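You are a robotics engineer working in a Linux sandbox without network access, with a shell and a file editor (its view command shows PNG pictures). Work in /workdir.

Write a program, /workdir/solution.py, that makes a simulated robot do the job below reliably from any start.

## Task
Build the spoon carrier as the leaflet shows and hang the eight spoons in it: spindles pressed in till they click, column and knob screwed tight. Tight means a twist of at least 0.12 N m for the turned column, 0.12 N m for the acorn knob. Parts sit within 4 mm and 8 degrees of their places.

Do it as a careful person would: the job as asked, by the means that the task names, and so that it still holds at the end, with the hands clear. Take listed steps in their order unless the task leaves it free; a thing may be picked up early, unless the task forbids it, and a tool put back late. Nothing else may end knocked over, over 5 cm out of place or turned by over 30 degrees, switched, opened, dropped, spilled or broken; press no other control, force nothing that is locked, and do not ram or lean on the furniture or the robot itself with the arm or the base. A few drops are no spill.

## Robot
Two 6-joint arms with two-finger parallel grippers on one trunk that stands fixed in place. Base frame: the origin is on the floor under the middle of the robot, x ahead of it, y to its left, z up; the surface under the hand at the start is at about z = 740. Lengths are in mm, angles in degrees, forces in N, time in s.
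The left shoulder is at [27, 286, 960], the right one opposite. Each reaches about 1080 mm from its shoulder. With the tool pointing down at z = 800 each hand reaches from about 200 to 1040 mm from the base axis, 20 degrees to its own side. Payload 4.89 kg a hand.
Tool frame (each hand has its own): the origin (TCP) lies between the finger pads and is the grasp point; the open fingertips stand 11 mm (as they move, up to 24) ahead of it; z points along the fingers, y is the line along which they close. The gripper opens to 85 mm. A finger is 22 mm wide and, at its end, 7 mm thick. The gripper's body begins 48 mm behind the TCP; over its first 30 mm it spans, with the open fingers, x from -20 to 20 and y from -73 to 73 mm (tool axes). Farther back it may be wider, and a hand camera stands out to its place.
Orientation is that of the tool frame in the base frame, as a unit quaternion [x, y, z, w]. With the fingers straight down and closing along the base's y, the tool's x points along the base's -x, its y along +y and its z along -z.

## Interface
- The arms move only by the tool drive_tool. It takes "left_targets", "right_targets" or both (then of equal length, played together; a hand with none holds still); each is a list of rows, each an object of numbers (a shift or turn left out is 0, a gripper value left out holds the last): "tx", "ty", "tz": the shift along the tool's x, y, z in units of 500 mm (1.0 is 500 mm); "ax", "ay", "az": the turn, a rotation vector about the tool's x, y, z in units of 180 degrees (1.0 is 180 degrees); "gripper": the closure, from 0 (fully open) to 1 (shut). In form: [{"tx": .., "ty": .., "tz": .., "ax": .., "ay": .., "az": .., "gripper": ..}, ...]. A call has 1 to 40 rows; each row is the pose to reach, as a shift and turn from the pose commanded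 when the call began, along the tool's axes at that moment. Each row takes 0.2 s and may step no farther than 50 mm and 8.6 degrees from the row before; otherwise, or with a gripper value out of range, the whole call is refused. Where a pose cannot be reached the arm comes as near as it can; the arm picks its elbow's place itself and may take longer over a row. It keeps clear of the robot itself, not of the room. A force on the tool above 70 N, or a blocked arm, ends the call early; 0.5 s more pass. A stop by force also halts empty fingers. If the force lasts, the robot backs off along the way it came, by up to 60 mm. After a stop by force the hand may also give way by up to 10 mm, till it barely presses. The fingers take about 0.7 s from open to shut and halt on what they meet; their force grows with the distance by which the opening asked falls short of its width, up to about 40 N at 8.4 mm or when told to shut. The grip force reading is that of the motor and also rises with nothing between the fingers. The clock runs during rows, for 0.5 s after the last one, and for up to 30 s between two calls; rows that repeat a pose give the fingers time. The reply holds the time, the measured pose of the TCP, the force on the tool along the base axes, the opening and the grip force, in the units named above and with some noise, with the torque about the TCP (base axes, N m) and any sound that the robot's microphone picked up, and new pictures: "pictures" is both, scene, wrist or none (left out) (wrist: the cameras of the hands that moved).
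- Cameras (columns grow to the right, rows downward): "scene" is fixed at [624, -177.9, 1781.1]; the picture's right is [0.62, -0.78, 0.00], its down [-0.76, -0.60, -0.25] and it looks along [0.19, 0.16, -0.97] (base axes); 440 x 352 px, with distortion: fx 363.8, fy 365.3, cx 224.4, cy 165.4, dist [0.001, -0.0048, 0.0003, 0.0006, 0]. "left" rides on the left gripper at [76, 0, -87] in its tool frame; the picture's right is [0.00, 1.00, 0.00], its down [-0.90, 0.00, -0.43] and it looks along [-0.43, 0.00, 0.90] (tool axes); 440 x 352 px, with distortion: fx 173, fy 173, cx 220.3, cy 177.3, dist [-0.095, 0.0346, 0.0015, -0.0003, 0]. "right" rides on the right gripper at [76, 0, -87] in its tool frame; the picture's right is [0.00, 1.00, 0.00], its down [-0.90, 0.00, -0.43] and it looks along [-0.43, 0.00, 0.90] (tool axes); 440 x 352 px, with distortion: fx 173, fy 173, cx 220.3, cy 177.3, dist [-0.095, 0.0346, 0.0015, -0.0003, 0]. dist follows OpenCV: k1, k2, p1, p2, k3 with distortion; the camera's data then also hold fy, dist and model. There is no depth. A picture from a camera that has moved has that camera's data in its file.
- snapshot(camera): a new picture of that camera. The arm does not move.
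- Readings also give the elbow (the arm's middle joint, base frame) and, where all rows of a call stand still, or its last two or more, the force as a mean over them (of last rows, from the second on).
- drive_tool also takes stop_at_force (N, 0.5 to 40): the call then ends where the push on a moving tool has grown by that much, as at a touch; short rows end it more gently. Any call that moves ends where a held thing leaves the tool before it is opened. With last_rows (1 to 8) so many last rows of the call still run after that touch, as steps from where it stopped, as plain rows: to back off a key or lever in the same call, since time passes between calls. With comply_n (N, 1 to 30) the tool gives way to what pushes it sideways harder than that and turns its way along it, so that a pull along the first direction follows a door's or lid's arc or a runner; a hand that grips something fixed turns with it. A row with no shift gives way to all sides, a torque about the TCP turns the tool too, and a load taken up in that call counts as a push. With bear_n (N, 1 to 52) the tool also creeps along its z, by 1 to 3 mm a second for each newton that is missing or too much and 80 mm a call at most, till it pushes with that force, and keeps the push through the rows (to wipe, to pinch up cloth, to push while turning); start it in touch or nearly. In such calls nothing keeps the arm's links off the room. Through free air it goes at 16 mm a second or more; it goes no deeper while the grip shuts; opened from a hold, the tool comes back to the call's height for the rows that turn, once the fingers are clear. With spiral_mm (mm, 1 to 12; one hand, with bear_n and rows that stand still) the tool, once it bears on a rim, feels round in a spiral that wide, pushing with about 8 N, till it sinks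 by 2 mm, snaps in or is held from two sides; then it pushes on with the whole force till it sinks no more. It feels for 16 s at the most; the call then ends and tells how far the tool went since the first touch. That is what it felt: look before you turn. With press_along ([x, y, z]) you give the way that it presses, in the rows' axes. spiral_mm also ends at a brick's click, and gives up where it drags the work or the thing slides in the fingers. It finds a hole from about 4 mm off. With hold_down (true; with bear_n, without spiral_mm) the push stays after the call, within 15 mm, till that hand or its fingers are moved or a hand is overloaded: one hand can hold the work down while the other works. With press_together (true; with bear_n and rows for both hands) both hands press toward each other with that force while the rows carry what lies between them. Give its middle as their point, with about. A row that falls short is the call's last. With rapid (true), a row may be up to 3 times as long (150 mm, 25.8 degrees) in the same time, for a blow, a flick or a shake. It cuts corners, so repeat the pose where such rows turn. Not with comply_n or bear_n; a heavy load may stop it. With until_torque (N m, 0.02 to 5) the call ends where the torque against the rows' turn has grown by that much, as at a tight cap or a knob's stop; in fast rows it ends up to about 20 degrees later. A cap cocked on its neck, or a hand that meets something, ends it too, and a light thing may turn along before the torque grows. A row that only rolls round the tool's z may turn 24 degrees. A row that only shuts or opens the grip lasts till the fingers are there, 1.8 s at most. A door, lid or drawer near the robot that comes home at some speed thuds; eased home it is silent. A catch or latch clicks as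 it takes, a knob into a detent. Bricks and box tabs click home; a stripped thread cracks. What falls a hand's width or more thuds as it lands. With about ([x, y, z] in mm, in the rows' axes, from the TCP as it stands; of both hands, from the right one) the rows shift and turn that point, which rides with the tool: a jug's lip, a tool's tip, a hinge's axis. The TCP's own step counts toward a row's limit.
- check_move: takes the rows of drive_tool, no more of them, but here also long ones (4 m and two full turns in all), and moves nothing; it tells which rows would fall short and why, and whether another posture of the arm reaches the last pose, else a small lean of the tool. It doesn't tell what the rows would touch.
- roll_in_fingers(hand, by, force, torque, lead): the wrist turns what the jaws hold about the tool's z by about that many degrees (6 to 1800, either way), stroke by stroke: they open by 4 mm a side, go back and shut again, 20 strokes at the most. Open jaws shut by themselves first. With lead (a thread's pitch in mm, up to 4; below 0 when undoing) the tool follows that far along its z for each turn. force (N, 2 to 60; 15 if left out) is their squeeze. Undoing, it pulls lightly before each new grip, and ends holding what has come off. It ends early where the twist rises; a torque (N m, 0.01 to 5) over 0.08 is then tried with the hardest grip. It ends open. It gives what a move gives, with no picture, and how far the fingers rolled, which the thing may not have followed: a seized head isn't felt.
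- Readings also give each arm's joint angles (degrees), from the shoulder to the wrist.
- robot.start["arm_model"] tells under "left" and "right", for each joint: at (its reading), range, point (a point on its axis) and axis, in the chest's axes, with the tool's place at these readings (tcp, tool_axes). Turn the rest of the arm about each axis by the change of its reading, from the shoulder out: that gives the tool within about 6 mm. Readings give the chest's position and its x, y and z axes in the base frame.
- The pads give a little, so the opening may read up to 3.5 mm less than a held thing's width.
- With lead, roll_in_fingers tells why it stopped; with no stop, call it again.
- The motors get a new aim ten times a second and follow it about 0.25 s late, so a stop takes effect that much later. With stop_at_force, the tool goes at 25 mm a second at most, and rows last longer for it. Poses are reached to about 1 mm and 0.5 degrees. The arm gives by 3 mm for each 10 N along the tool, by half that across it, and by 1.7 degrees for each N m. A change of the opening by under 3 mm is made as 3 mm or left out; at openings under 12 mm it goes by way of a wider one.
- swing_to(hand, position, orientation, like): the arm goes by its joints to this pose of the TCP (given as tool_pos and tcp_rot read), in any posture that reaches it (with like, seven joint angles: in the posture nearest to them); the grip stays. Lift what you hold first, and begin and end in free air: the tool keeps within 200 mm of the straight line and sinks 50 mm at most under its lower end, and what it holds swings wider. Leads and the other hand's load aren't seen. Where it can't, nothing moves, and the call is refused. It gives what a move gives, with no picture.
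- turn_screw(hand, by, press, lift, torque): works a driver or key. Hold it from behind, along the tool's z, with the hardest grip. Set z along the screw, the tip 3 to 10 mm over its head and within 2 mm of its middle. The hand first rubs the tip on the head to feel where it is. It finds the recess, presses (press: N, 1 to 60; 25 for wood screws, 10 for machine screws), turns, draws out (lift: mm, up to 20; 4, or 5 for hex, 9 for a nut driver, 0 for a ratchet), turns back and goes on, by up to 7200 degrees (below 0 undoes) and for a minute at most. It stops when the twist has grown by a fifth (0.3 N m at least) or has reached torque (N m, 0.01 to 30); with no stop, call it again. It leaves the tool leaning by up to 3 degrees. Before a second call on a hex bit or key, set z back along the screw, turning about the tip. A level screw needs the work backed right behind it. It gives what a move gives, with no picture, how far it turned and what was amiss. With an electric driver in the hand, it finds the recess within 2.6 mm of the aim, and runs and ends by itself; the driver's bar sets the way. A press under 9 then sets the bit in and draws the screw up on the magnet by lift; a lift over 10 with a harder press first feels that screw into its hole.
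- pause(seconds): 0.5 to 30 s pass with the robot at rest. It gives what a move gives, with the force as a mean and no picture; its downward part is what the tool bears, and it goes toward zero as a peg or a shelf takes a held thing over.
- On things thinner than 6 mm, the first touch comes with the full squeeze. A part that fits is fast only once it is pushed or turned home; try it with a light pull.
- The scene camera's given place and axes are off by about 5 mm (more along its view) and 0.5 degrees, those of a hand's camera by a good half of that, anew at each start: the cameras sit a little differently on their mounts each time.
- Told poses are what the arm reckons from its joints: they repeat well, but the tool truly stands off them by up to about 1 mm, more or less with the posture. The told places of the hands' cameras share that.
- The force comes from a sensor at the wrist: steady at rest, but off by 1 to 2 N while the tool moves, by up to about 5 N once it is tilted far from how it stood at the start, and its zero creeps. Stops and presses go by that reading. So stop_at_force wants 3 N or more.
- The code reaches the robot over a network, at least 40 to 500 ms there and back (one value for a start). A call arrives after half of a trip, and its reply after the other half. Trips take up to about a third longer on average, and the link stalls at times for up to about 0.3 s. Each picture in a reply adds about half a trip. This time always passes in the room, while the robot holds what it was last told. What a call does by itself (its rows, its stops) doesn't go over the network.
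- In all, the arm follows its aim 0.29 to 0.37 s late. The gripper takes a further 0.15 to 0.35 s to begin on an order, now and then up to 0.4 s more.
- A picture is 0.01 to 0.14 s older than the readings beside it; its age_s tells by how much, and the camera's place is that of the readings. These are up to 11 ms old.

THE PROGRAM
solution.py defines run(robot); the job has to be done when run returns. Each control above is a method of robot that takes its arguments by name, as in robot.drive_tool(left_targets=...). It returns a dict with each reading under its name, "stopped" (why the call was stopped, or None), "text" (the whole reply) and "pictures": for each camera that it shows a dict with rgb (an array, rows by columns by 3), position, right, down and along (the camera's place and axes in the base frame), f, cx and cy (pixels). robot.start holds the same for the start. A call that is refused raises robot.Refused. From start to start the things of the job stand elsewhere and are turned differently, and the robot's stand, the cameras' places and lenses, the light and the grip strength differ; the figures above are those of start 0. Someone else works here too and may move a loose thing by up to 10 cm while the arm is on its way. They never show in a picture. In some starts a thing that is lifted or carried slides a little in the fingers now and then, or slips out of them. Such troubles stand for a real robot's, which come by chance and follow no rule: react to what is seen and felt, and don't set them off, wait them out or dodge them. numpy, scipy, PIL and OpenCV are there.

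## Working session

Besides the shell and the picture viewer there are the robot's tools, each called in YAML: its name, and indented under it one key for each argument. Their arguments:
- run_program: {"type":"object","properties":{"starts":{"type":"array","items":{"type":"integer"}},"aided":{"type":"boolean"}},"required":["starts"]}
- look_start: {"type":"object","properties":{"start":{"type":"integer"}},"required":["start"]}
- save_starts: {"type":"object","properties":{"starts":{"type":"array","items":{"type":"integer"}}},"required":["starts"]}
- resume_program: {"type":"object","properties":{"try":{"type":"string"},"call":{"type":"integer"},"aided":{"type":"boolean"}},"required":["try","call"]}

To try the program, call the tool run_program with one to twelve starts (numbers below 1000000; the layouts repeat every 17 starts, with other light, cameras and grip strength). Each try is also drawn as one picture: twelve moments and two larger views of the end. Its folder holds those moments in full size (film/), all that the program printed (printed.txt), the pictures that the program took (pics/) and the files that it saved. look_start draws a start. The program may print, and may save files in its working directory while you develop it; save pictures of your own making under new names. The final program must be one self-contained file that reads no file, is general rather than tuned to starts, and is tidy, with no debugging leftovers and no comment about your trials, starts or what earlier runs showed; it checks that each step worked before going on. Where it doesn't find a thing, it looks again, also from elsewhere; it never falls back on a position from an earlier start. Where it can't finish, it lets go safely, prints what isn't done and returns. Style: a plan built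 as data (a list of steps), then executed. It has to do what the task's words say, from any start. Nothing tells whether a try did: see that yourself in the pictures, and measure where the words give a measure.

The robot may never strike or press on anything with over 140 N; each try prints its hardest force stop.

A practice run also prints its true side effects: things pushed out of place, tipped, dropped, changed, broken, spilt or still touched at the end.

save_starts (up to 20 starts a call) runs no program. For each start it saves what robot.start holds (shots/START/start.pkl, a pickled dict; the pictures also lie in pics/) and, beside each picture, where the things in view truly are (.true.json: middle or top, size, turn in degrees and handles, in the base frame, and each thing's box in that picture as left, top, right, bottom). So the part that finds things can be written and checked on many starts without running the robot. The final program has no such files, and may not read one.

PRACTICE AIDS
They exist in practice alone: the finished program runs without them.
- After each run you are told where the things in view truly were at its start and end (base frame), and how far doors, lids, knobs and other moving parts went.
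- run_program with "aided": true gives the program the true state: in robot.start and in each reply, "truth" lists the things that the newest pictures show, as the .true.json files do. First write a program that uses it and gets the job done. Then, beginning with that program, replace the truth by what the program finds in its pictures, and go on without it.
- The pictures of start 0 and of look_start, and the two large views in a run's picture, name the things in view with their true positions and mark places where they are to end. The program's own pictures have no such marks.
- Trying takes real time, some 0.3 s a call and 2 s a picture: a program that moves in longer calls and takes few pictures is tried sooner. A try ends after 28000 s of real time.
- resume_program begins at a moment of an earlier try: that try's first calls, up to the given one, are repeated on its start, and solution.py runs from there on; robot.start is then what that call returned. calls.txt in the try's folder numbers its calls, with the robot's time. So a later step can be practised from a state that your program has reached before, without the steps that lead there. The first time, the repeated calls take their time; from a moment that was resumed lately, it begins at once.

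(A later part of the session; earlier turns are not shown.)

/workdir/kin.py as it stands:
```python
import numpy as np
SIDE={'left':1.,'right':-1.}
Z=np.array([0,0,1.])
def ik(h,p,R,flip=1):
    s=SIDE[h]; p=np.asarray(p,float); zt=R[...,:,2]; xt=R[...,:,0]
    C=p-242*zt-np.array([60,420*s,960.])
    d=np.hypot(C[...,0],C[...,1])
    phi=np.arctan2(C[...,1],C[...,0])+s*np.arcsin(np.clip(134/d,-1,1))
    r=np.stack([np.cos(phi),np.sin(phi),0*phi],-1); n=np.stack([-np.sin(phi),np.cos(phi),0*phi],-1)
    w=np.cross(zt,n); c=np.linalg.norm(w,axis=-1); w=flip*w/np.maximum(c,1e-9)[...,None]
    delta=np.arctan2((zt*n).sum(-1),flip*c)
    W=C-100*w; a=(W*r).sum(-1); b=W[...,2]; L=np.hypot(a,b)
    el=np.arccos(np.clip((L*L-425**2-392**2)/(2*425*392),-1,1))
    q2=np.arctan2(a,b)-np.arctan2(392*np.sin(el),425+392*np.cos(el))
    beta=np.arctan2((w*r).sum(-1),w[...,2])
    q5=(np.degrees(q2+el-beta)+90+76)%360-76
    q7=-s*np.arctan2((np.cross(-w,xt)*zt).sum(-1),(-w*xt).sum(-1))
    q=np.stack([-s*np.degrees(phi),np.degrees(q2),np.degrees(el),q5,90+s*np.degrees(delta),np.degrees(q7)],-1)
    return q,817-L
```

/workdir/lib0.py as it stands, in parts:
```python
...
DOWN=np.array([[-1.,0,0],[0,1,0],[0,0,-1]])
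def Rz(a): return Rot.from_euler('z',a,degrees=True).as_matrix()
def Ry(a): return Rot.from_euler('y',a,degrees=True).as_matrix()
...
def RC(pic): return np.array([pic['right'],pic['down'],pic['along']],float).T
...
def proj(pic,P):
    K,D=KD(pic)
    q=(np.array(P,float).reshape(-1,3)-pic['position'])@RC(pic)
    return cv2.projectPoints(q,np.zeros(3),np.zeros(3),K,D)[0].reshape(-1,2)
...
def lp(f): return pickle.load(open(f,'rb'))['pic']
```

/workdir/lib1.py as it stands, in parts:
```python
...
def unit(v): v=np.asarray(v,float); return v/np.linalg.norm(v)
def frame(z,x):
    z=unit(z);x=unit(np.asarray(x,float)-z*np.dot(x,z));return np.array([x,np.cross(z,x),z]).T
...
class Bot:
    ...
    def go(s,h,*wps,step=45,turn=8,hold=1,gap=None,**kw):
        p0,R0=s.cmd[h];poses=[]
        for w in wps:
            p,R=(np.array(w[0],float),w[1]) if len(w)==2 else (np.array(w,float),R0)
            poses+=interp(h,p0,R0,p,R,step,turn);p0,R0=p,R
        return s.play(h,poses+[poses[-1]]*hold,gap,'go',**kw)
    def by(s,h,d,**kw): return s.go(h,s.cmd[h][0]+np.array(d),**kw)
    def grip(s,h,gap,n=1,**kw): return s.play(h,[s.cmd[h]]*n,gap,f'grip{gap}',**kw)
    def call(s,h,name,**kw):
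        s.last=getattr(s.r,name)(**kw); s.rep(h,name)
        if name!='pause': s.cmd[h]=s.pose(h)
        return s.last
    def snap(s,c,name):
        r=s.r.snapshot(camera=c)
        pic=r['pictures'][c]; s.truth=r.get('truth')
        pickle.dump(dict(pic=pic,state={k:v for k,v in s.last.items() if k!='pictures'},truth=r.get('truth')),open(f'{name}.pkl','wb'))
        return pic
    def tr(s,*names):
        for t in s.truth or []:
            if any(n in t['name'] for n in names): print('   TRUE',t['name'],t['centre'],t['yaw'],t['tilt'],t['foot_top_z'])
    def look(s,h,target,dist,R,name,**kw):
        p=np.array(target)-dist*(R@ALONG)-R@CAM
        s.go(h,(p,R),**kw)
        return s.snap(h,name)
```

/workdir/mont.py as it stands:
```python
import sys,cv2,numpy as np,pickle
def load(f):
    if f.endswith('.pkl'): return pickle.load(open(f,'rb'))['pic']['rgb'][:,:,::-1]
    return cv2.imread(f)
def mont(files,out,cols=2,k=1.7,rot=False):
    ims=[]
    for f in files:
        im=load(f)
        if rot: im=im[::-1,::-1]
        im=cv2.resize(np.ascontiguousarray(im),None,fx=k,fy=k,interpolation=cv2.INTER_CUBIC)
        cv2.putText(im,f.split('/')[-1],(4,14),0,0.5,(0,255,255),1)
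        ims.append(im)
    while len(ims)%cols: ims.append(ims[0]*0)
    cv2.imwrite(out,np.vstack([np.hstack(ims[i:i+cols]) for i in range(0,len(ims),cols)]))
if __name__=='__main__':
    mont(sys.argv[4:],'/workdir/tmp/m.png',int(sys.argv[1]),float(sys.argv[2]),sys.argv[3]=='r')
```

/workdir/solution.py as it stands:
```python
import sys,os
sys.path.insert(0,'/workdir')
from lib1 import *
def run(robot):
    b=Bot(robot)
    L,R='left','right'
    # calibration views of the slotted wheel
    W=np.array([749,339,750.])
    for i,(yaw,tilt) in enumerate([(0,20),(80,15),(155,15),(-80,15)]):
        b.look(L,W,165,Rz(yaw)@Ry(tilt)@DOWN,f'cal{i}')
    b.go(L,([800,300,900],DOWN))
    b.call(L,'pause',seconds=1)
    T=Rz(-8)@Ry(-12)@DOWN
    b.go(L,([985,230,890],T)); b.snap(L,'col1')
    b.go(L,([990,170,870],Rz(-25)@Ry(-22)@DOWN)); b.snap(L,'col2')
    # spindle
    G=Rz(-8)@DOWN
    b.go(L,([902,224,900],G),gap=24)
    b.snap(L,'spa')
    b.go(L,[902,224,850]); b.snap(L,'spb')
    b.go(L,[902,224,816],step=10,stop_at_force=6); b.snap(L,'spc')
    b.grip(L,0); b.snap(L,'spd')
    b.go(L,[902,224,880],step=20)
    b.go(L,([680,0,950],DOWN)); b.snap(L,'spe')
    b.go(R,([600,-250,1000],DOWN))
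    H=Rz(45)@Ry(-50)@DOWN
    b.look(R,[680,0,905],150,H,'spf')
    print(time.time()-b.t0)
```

View /workdir/tmp/m.png

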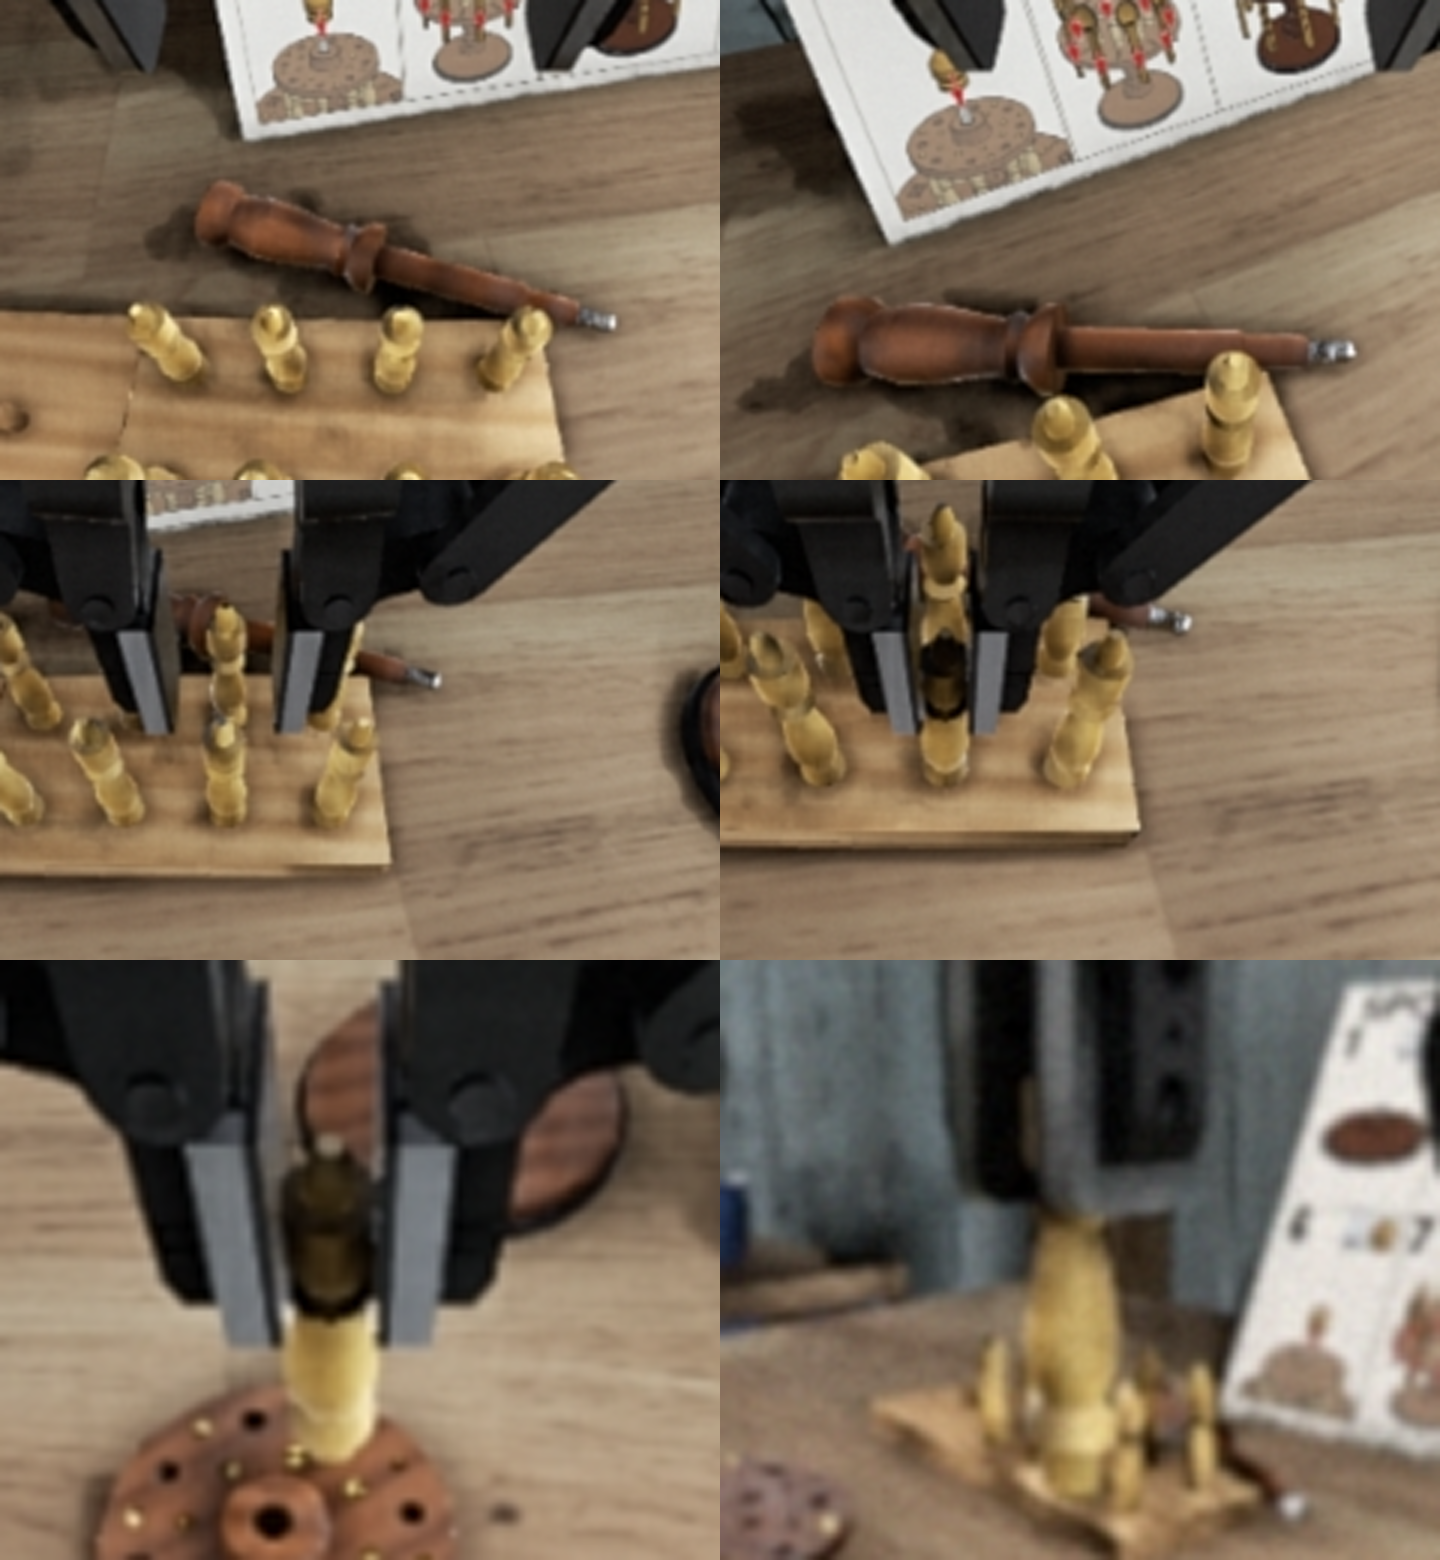

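```bash
cd /workdir; cat > meas.py <<'E'
from lib1 import *
def fastproj(pic,P):
    q=(P-pic['position'])@RC(pic); x=q[...,0]/q[...,2];y=q[...,1]/q[...,2];r2=x*x+y*y
    k1,k2,p1,p2,k3=pic['dist'];g=1+r2*(k1+r2*(k2+r2*k3))
    return np.stack([pic['cx']+pic['f']*(x*g+2*p1*x*y+p2*(r2+2*x*x)),pic['cy']+pic['fy']*(y*g+p1*(r2+2*y*y)+2*p2*x*y)],-1)
def ortho(pic,o,ex,ey,xr,yr,res,grid=10):
    xs=np.arange(xr[0],xr[1],res);ys=np.arange(yr[1],yr[0],-res)
    P=np.array(o)+xs[None,:,None]*np.array(ex)+ys[:,None,None]*np.array(ey)
    uv=fastproj(pic,P).astype(np.float32)
    im=cv2.remap(np.ascontiguousarray(pic['rgb'][:,:,::-1]),uv[...,0],uv[...,1],cv2.INTER_CUBIC)
    if grid:
        ov=im.copy()
        for x in np.arange(np.ceil(xr[0]/grid)*grid,xr[1],grid):
            u=int(round((x-xr[0])/res));cv2.line(ov,(u,0),(u,9999),(255,255,0),1);cv2.putText(im,f'{x:.0f}',(u+1,10),0,0.35,(0,255,255),1)
        for y in np.arange(np.ceil(yr[0]/grid)*grid,yr[1],grid):
            v=int(round((yr[1]-y)/res));cv2.line(ov,(0,v),(9999,v),(255,255,0),1);cv2.putText(im,f'{y:.0f}',(0,v-1),0,0.35,(0,255,255),1)
        im=cv2.addWeighted(im,0.75,ov,0.25,0)
    return im
def corr(pic,c):
    p=dict(pic);R=RC(pic);p['position']=pic['position']+R@c[:3];R=R@Rot.from_rotvec(c[3:],degrees=True).as_matrix()
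    p['right'],p['down'],p['along']=R.T;return p
E
cat > cal1.py <<'E'
from meas import *
from scipy.optimize import least_squares
pics=[lp(f'runs/005_start0/cal{i}.pkl') for i in range(5)]+[lp('runs/004_start0/w1.pkl')]
W=np.array([749,339,750.]);obs=[]
for i,p in enumerate(pics):
    im=ortho(p,W,[1,0,0],[0,1,0],(-90,90),(-90,90),0.25,0).astype(np.float32)
    r=im[...,2];bg=cv2.medianBlur(r.astype(np.uint8),101).astype(np.float32)
    m=(r<0.62*bg).astype(np.uint8)
    n,lab,st,ce=cv2.connectedComponentsWithStats(m)
    for s,c in zip(st[1:],ce[1:]):
        x,y=c[0]*0.25-90,90-c[1]*0.25;A=s[4]/16;rad=np.hypot(x,y)
        if 35<A<200 and (abs(rad-41)<5 or abs(rad-68)<5):
            ang=np.degrees(np.arctan2(y,x));obs.append((i,fastproj(p,W+[x,y,0]),rad>55,ang,A))
print(len(obs),np.median([o[4] for o in obs if o[2]]),np.median([o[4] for o in obs if not o[2]]),np.median([o[3]%45 for o in obs if not o[2]]))
a0=np.median([o[3]%45 for o in obs if not o[2]])
def res(v):
    out=[]
    P=[corr(p,v[:6]) for p in pics]
    for i,uv,sl,ang,A in obs:
        a=a0+22.5*sl;a+=45*round((ang-a)/45)+v[9];r=v[11] if sl else v[10]
        out.append(fastproj(P[i],W+v[6:9]+r*np.array([np.cos(np.radians(a)),np.sin(np.radians(a)),0]))-uv)
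    return np.r_[np.ravel(out),v[:3]/3*.3,v[3:6]/.3*.3]
s=least_squares(res,np.r_[np.zeros(10),41,68],loss='soft_l1',f_scale=.3)
print(s.x,np.std(s.fun),a0+s.x[9]);np.save('tmp/calL0.npy',s.x[:6])
c=s.x[:6];W2=W+s.x[6:9]*[1,1,0];a=a0+s.x[9]
ex=Rz(a)[:,0];ey=Rz(a)[:,1]
A=ortho(corr(pics[5],c),W2,ex,ey,(-90,90),(-30,90),0.15)
cv2.imwrite('tmp/m.png',A)
E
python3 cal1.py
```

```text
Traceback (most recent call last):
  File "/workdir/cal1.py", line 3, in <module>
    pics=[lp(f'runs/005_start0/cal{i}.pkl') for i in range(5)]+[lp('runs/004_start0/w1.pkl')]
          ~~^^^^^^^^^^^^^^^^^^^^^^^^^^^^^^^
  File "/workdir/lib0.py", line 58, in lp
    def lp(f): return pickle.load(open(f,'rb'))['pic']
                                  ~~~~^^^^^^^^
FileNotFoundError: [Errno 2] No such file or directory: 'runs/005_start0/cal4.pkl'
```

View /workdir/tmp/m.png

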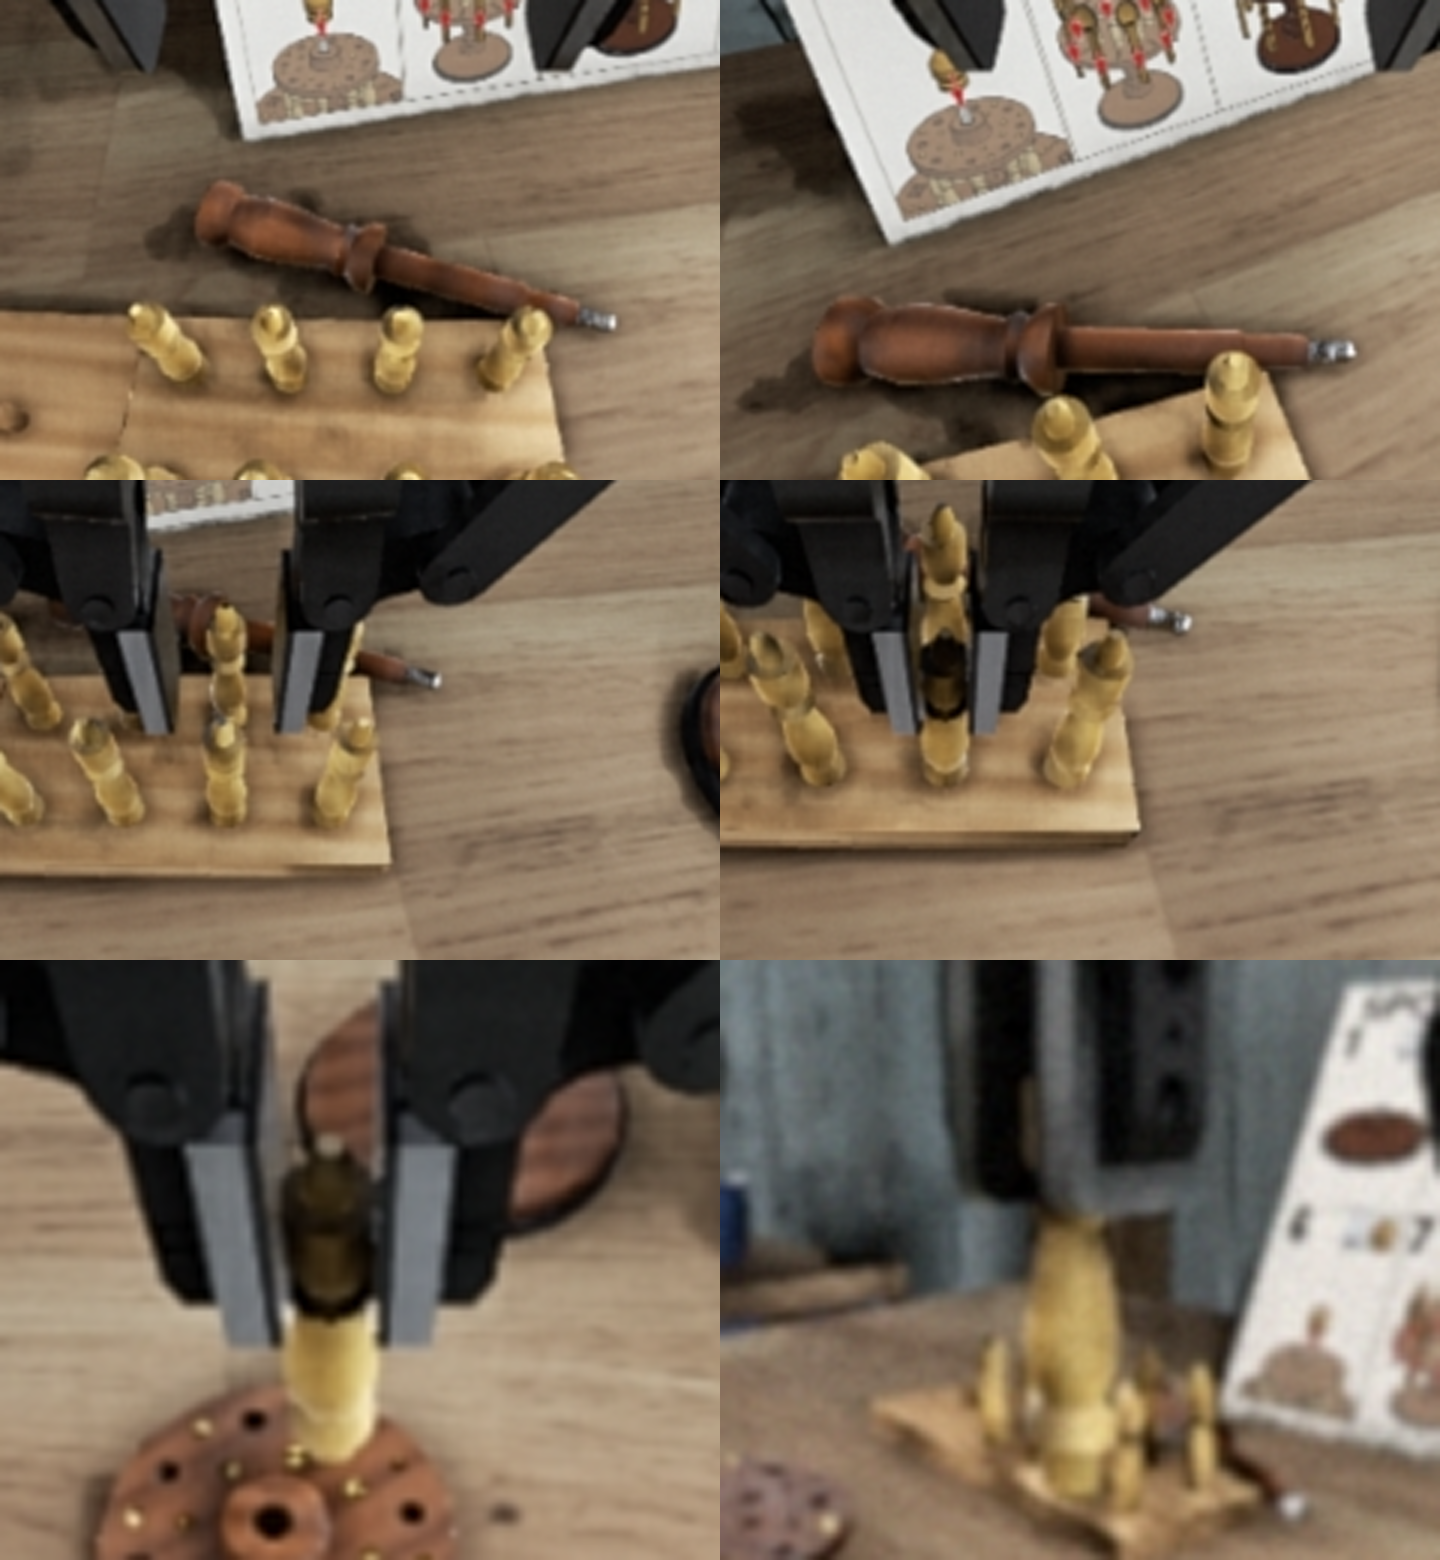

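```bash
cd /workdir; ls runs/005_start0/*.pkl; grep -n "enumerate" runs/005_start0/solution.py; sed -i 's/range(5)\]/range(4)]/; s/pics\[5\]/pics[4]/' cal1.py; python3 cal1.py
```

```text
runs/005_start0/cal0.pkl
runs/005_start0/cal1.pkl
runs/005_start0/cal2.pkl
runs/005_start0/cal3.pkl
runs/005_start0/col1.pkl
runs/005_start0/col2.pkl
runs/005_start0/spa.pkl
runs/005_start0/spb.pkl
runs/005_start0/spc.pkl
runs/005_start0/spd.pkl
runs/005_start0/spe.pkl
runs/005_start0/spf.pkl
9:    for i,(yaw,tilt) in enumerate([(0,20),(80,15),(155,15),(-80,15)]):
72 126.5625 79.96875 39.906536755513144
[-3.35 -0.96 -1.52  0.01  0.11 -0.02  0.27 -0.25 -0.27  1.24 42.   71.59] 2.1081005101643764 41.143394349243586
```

```bash
cd /workdir; cat >> cal1.py <<'E'
r=s.fun[:-6].reshape(-1,2);e=np.hypot(*r.T);print(np.sort(e)[::6]); print([(o[0],int(o[2]),round(o[4])) for o,x in zip(obs,e) if x>1])
E
python3 cal1.py
```

```text
72 126.5625 79.96875 39.906536755513144
[-3.35 -0.96 -1.52  0.01  0.11 -0.02  0.27 -0.25 -0.27  1.24 42.   71.59] 2.1081005101643764 41.143394349243586
[0.12 0.21 0.23 0.28 0.32 0.35 0.4  0.44 0.52 0.59 0.62 1.06]
[(2, 1, 83), (2, 1, 125), (4, 1, 52), (4, 1, 132), (4, 1, 130), (4, 1, 95)]
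```

View /workdir/tmp/m.png

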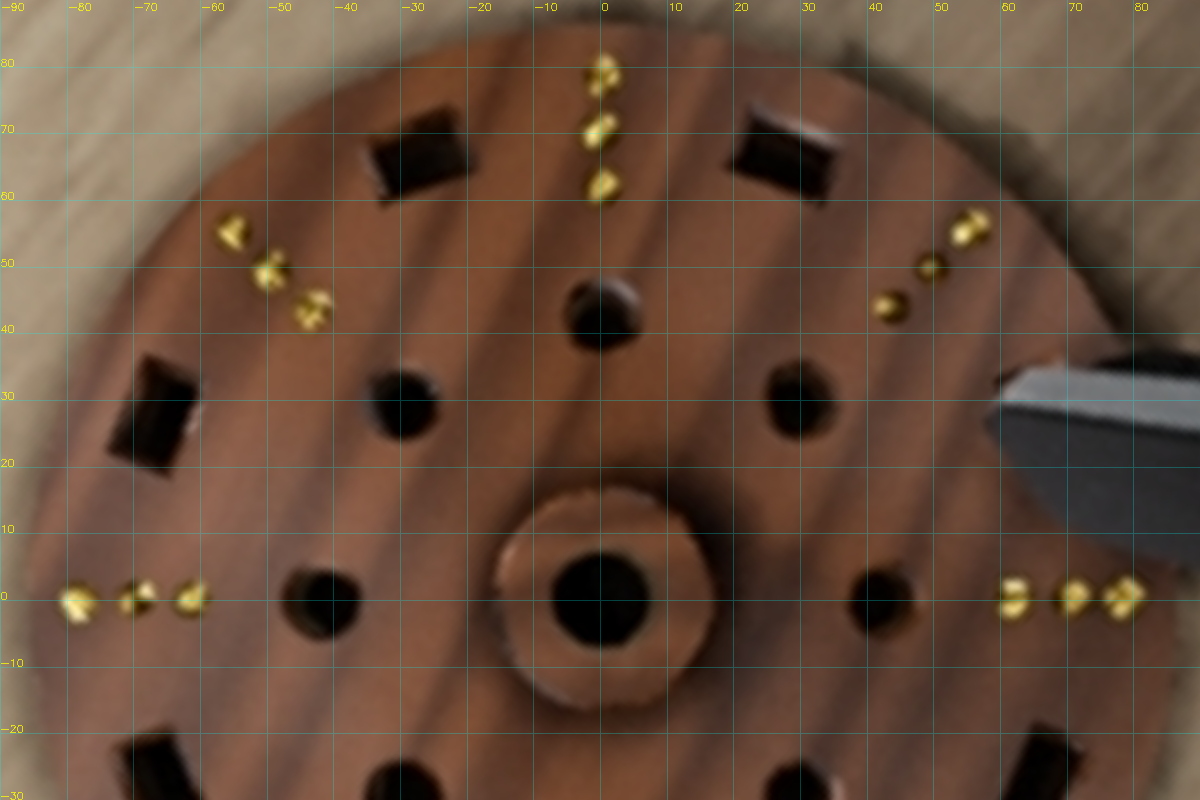

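```bash
cd /workdir; cat > m2.py <<'E'
from meas import *
c=np.load('tmp/calL0.npy')
def sor(pic,o,a,xr,yr,res,grid=10):
    a=unit(a);v=np.array(o)-pic['position'];s=unit(np.cross(v,a));return ortho(pic,o,a,s,xr,yr,res,grid)
L=lambda r,n:corr(lp(f'runs/{r}_start0/{n}.pkl'),c)
a=np.array([np.cos(np.radians(244.5)),np.sin(np.radians(244.5)),0])
o=np.array([987,207,755])-88.5*a
A=sor(L('005','col2'),o,a,(-5,185),(-20,20),0.125,5)
B=sor(L('004','sp2'),[907,262,747],Z,(-5,90),(-20,20),0.125,5)
C=sor(lp('runs/005_start0/spf.pkl'),[679.4,0,881.5],Z,(-15,80),(-20,20),0.125,5)
D=sor(L('004','f1'),[889,-42,740],Z,(-10,85),(-30,30),0.125,5)
E_=ortho(L('004','s1'),[715,21,750],[1,0,0],[0,1,0],(-55,40),(-5,55),0.125,5)
cv2.imwrite('tmp/m.png',np.vstack([A,np.hstack([B,C]),np.hstack([D,E_])]))
E
python3 m2.py
```

```text
(no output)
```

View /workdir/tmp/m.png

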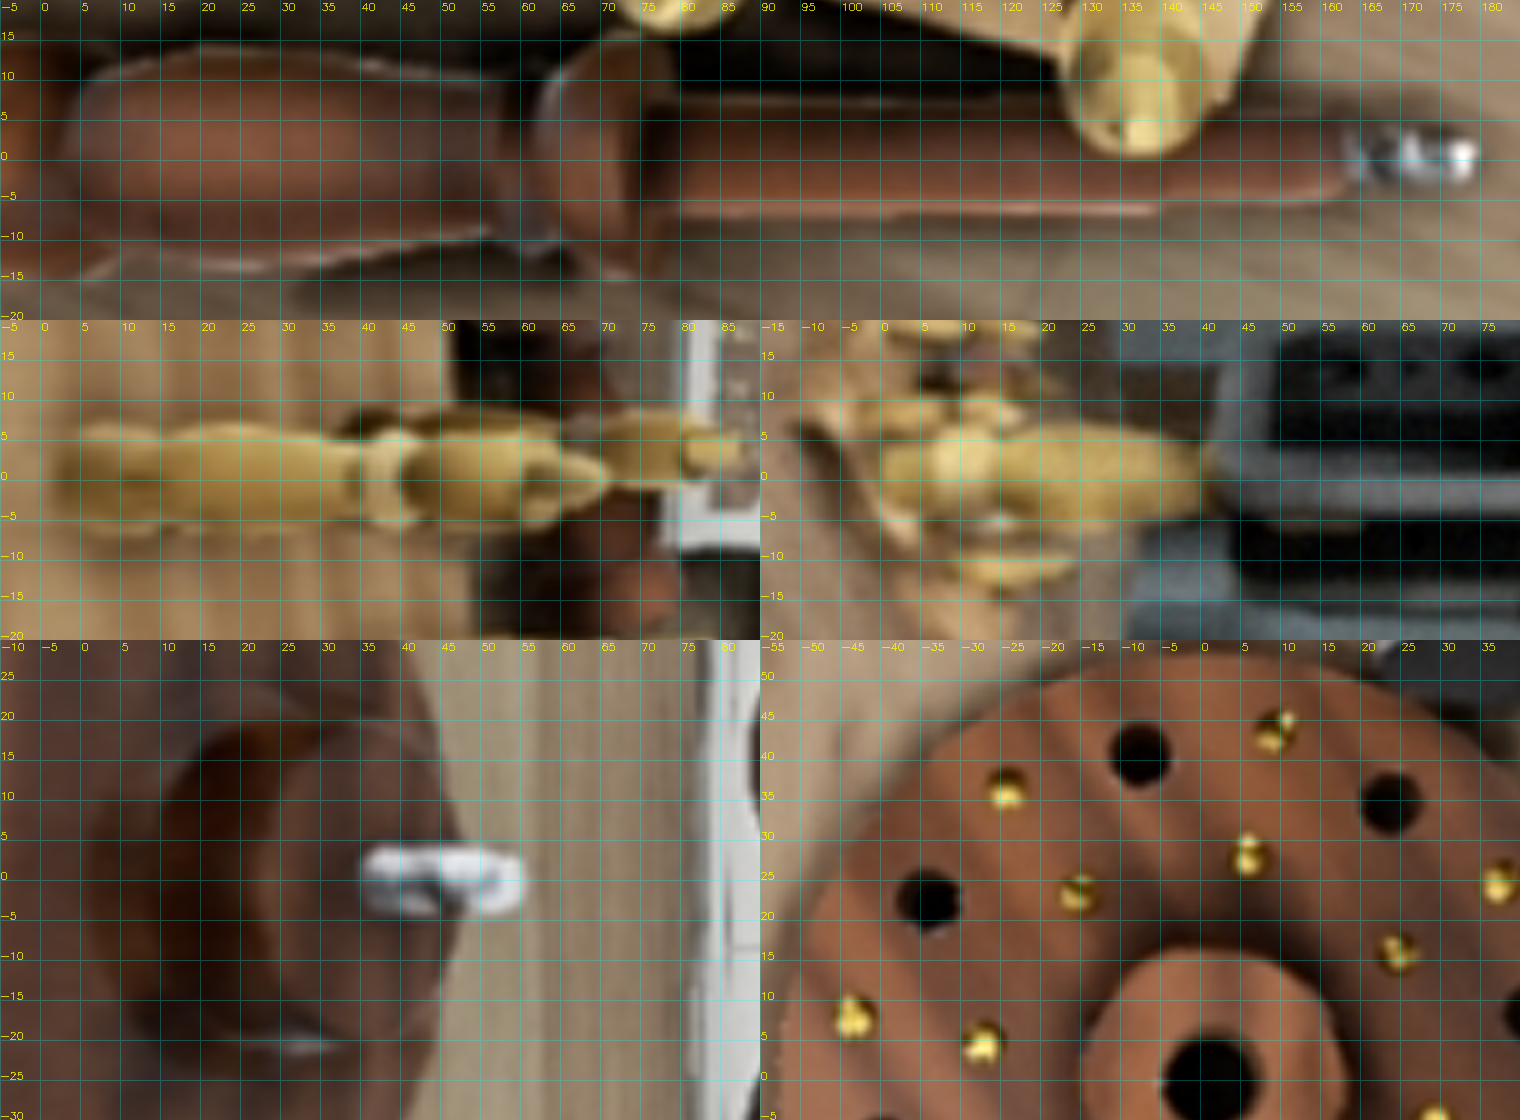

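```bash
cd /workdir; cat > m3.py <<'E'
from meas import *
c=np.load('tmp/calL0.npy')
def sor(pic,o,a,xr,yr,res,grid=10):
    a=unit(a);v=np.array(o)-pic['position'];s=unit(np.cross(v,a));return ortho(pic,o,a,s,xr,yr,res,grid)
L=lambda r,n:corr(lp(f'runs/{r}_start0/{n}.pkl'),c)
a=np.array([np.cos(np.radians(244.5)),np.sin(np.radians(244.5)),0])
o=np.array([987,207,755])-88.5*a
A=sor(L('005','col2'),o,a,(-25,25),(-20,20),0.125,5)
A2=sor(L('004','col1'),o,a,(-25,25),(-20,20),0.125,5)
B=sor(L('004','s2'),[889,-42,740],Z,(-25,65),(-20,20),0.125,5)
u=Rz(-98.3)[:,0];v=Rz(-98.3)[:,1]
C=ortho(L('004','sp1'),[907,262,755],u,v,(-140,126),(-40,80),0.35)
u=Rz(-101.3)[:,0];v=Rz(-101.3)[:,1]
D=ortho(L('004','sn1'),[831,-181,850],u,v,(-50,216),(-40,80),0.35)
E_=ortho(L('004','sn1'),[831,-181,740],u,Z,(-50,216),(-10,160),0.35)
F=ortho(L('004','f1'),[889,-42,746],[0,-1,0],[1,0,0],(-80,80),(-80,22),0.21)[:E_.shape[0],:760]
F=cv2.resize(F,(760,E_.shape[0]))
cv2.imwrite('tmp/m.png',np.vstack([np.hstack([A,A2,B]),np.hstack([C,D]),np.hstack([E_,F])]))
E
python3 m3.py
```

```text
(no output)
```

View /workdir/tmp/m.png

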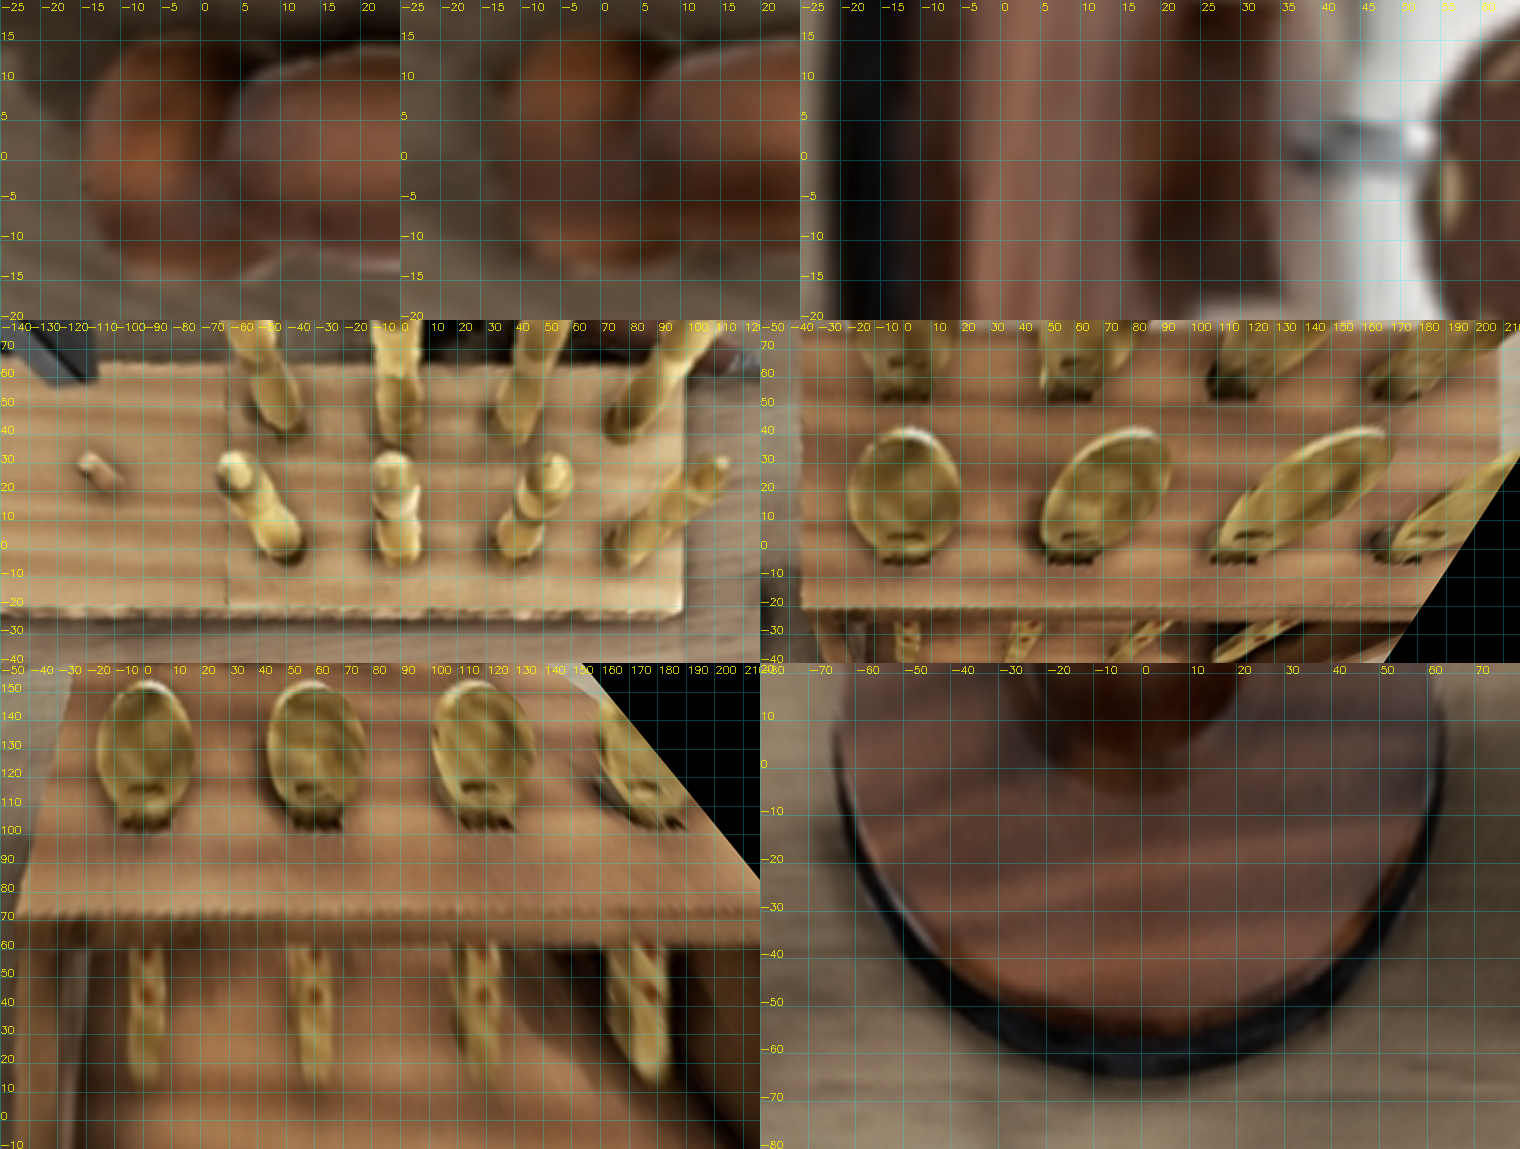

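```bash
cd /workdir; cat > solution.py <<'E'
import sys,os
sys.path.insert(0,'/workdir')
from lib1 import *
def run(robot):
    b=Bot(robot)
    L,R='left','right'
    b.go(R,([560,-330,1000],DOWN))
    a=Rz(127)[:,0]; base=np.array([775,176,755.])-99.5*a
    G=frame(-a-Z,-a); c=base+33*a
    p=c-16.5*G[:,2]
    b.go(L,(p+[0,0,150],G),gap=50); b.snap(L,'c0'); b.tr('col','foot')
    b.go(L,p-60*G[:,2]); b.snap(L,'c1'); b.tr('col','foot')
    b.go(L,p,step=10,stop_at_force=6)
    b.grip(L,0); b.call(L,'pause',seconds=0.5)
    b.by(L,[0,0,150],step=25); b.call(L,'pause',seconds=0.5); b.snap(L,'c2'); b.tr('col')
    d=unit([0.9,-0.43,0]); P=frame(d-Z,-d-Z)
    F=np.array([697,-8,778.])
    b.go(L,(F+[0,0,33+60]-16.5*P[:,2],P)); b.snap(L,'c3'); b.tr('col','foot')
    b.by(L,[0,0,-40]); b.snap(L,'c4'); b.tr('col','foot')
    b.look(R,[697,-8,830],220,Rz(50)@Ry(-35)@DOWN,'c5')
    b.by(L,[0,0,-22],step=2,stop_at_force=5); b.snap(L,'c6'); b.tr('col','foot')
    b.call(L,'pause',seconds=0.5)
    b.grip(L,50); b.snap(R,'c7'); b.tr('col','foot')
    b.by(L,-80*P[:,2]); b.snap(R,'c8'); b.tr('col','foot')
E
```

```text
(no output)
```

run_program:
  starts: [4]
  aided: true

```text
start 4: the program ran to its end; ended at 34 s after 24 calls; force stops 0; side effects: none; picture: runs/006_start4/film.png
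truly, at the start (base frame, mm): round foot middle [697.0, -8.0, 766.0], turned -163.0 degrees; slotted wheel middle [724.0, 386.0, 751.0], turned -108.0 degrees; small wheel middle [674.0, 215.0, 751.0], turned -1.0 degrees; boxwood spoon middle [881.0, 4.0, 829.0], turned -102.0 degrees; boxwood spoon middle [869.0, -51.0, 829.0], turned -102.0 degrees; boxwood spoon middle [857.0, -106.0, 829.0], turned -102.0 degrees; boxwood spoon middle [845.0, -160.0, 829.0], turned -102.0 degrees; boxwood spoon middle [936.0, -8.0, 829.0], turned -102.0 degrees; boxwood spoon middle [924.0, -63.0, 829.0], turned -102.0 degrees; boxwood spoon middle [912.0, -118.0, 829.0], turned -102.0 degrees; boxwood spoon middle [899.0, -172.0, 829.0], turned -102.0 degrees; turned column middle [775.0, 176.0, 755.0], turned 37.0 degrees; acorn knob middle [748.0, -257.0, 753.0], turned 16.0 degrees; turned spindle middle [919.0, 351.0, 781.0], turned -97.0 degrees; turned spindle middle [914.0, 313.0, 781.0], turned -97.0 degrees; turned spindle middle [909.0, 276.0, 781.0], turned -97.0 degrees
truly, at the end (base frame, mm): round foot middle [697.0, -8.0, 766.0], turned -163.0 degrees; slotted wheel middle [724.0, 386.0, 751.0], turned -108.0 degrees; small wheel middle [674.0, 215.0, 751.0], turned -1.0 degrees; boxwood spoon middle [881.0, 4.0, 829.0], turned -102.0 degrees; boxwood spoon middle [869.0, -51.0, 829.0], turned -102.0 degrees; boxwood spoon middle [857.0, -106.0, 829.0], turned -102.0 degrees; boxwood spoon middle [845.0, -160.0, 829.0], turned -102.0 degrees; boxwood spoon middle [936.0, -8.0, 829.0], turned -102.0 degrees; boxwood spoon middle [924.0, -63.0, 829.0], turned -102.0 degrees; boxwood spoon middle [912.0, -118.0, 829.0], turned -102.0 degrees; boxwood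 spoon middle [899.0, -172.0, 829.0], turned -102.0 degrees; turned column middle [775.0, 176.0, 755.0], turned 37.0 degrees; acorn knob middle [748.0, -257.0, 753.0], turned 16.0 degrees; turned spindle middle [919.0, 351.0, 781.0], turned -97.0 degrees; turned spindle middle [914.0, 313.0, 781.0], turned -97.0 degrees; turned spindle middle [909.0, 276.0, 781.0], turned -97.0 degrees
06, -0.07] gap 50.4 0.1   
   TRUE round foot [697.0, -8.0, 766.0] -163.0 0 [740.0, 792.0]
   TRUE turned column [775.0, 176.0, 755.0] 37.0 90 [740.0, 770.0]
  11.1 l go [807.4 132.3 765.9] err [-0.6   0.09 -0.77] [0.09 0.02 0.05] F [0.1, 1.3, -0.3] T [-0.22, -0.01, -0.09] gap 50.4 0.1   
  12.8 l grip0 [807.4 132.3 765.9] err [-0.6   0.09 -0.77] [0.09 0.02 0.05] F [-0.2, 1.5, -0.1] T [-0.23, -0.03, -0.09] gap 0.0 27.3   
  13.9 l pause [807.4 132.3 765.9] err [-0.6   0.09 -0.77] [0.09 0.02 0.05] F [-0.3, 1.5, -0.2] T [-0.23, -0.05, -0.07] gap 0.0 28.1   
  16.0 l go [808.  132.3 916.5] err [ 0.    0.09 -0.17] [0.09 0.02 0.05] F [0.3, 1.5, -1.1] T [-0.3, -0.05, -0.14] gap 0.0 27.5   
  17.1 l pause [808.  132.3 916.6] err [ 0.    0.09 -0.07] [0.09 0.02 0.05] F [0.4, 1.3, -0.8] T [-0.26, -0.03, -0.14] gap 0.0 27.4   
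   TRUE turned column [775.0, 176.0, 755.0] 37.0 90 [740.0, 770.0]
  22.4 l go [686.8  -3.  882.5] err [ 0.33 -0.03 -0.17] [-0.06 -0.23 -0.11] F [-0.3, 1.7, -0.7] T [-0.24, -0.1, -0.14] gap 0.0 27.5   
   TRUE round foot [697.0, -8.0, 766.0] -163.0 0 [740.0, 792.0]
   TRUE turned column [775.0, 176.0, 755.0] 37.0 90 [740.0, 770.0]
  23.7 l go [686.6  -3.1 842.5] err [ 0.13 -0.13 -0.17] [-0.06 -0.23 -0.11] F [-0.6, 1.3, -0.7] T [-0.23, -0.13, -0.08] gap 0.0 27.8   
   TRUE round foot [697.0, -8.0, 766.0] -163.0 0 [740.0, 792.0]
   TRUE turned column [775.0, 176.0, 755.0] 37.0 90 [740.0, 770.0]
  26.3 r go [645.7 -68.5 910.7] err [-0.34  0.23 -0.1 ] [-0.06 -0.06 -0.17] F [0.4, 0.1, -0.6] T [0.02, -0.03, 0.0] gap 85.3 0.0   
  29.6 l go [686.5  -3.3 820.5] err [ 0.03 -0.33 -0.17] [-0.03 -0.08 -0.09] F [-0.6, 1.3, -0.6] T [-0.21, -0.13, -0.09] gap 0.0 27.4   
   TRUE round foot [697.0, -8.0, 766.0] -163.0 0 [740.0, 792.0]
   TRUE turned column [775.0, 176.0, 755.0] 37.0 90 [740.0, 770.0]
  30.8 l pause [686.5  -3.3 820.5] err [ 0.03 -0.33 -0.17] [-0.03 -0.08 -0.09] F [-0.1, 1.6, -0.8] T [-0.25, -0.1, -0.13] gap 0.0 27.2   
  32.6 l grip50 [686.5  -3.3 820.5] err [ 0.03 -0.33 -0.17] [-0.03 -0.08 -0.09] F [0.1, 1.1, -0.6] T [-0.19, -0.07, -0.1] gap 50.4 0.1   
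   TRUE round foot [697.0, -8.0, 766.0] -163.0 0 [740.0, 792.0]
   TRUE turned column [775.0, 176.0, 755.0] 37.0 90 [740.0, 770.0]
  34.0 l go [635.6  21.6 877. ] err [ 0.17  0.18 -0.24] [-0.1  -0.22 -0.01] F [0.0, 1.2, -1.1] T [-0.22, -0.12, -0.11] gap 50.4 0.0   
   TRUE round foot [697.0, -8.0, 766.0] -163.0 0 [740.0, 792.0]
   TRUE turned column [775.0, 176.0, 755.0] 37.0 90 [740.0, 770.0]
```

```bash
cd /workdir; python3 mont.py 2 1.3 r runs/006_start4/{c0,c1}.pkl
```

```text
(no output)
```

View /workdir/tmp/m.png

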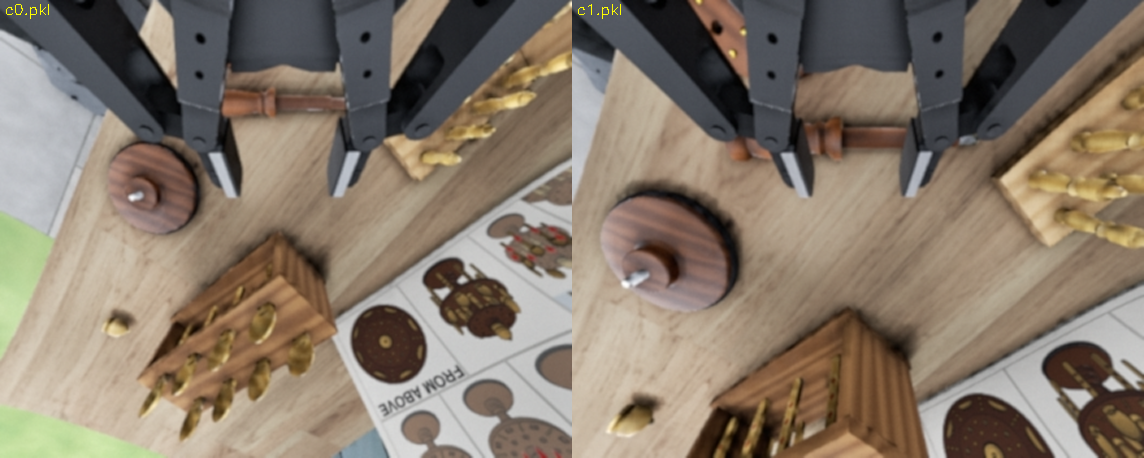

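```bash
cd /workdir; sed -i 's/a=Rz(127)/a=Rz(37)/' solution.py; sed -i "s/print(f\"{L\['clock'\]:6.1f} {h\[0\]} {what}\",q,'err',q-p,Rot.from_matrix(Q@R.T).as_rotvec(degrees=True),/print(f\"{L['clock']:6.1f} {h[0]} {what}\",q,'err',(q-p).round(1),/" lib1.py; grep -c "(q-p).round" lib1.py
```

```text
1
```

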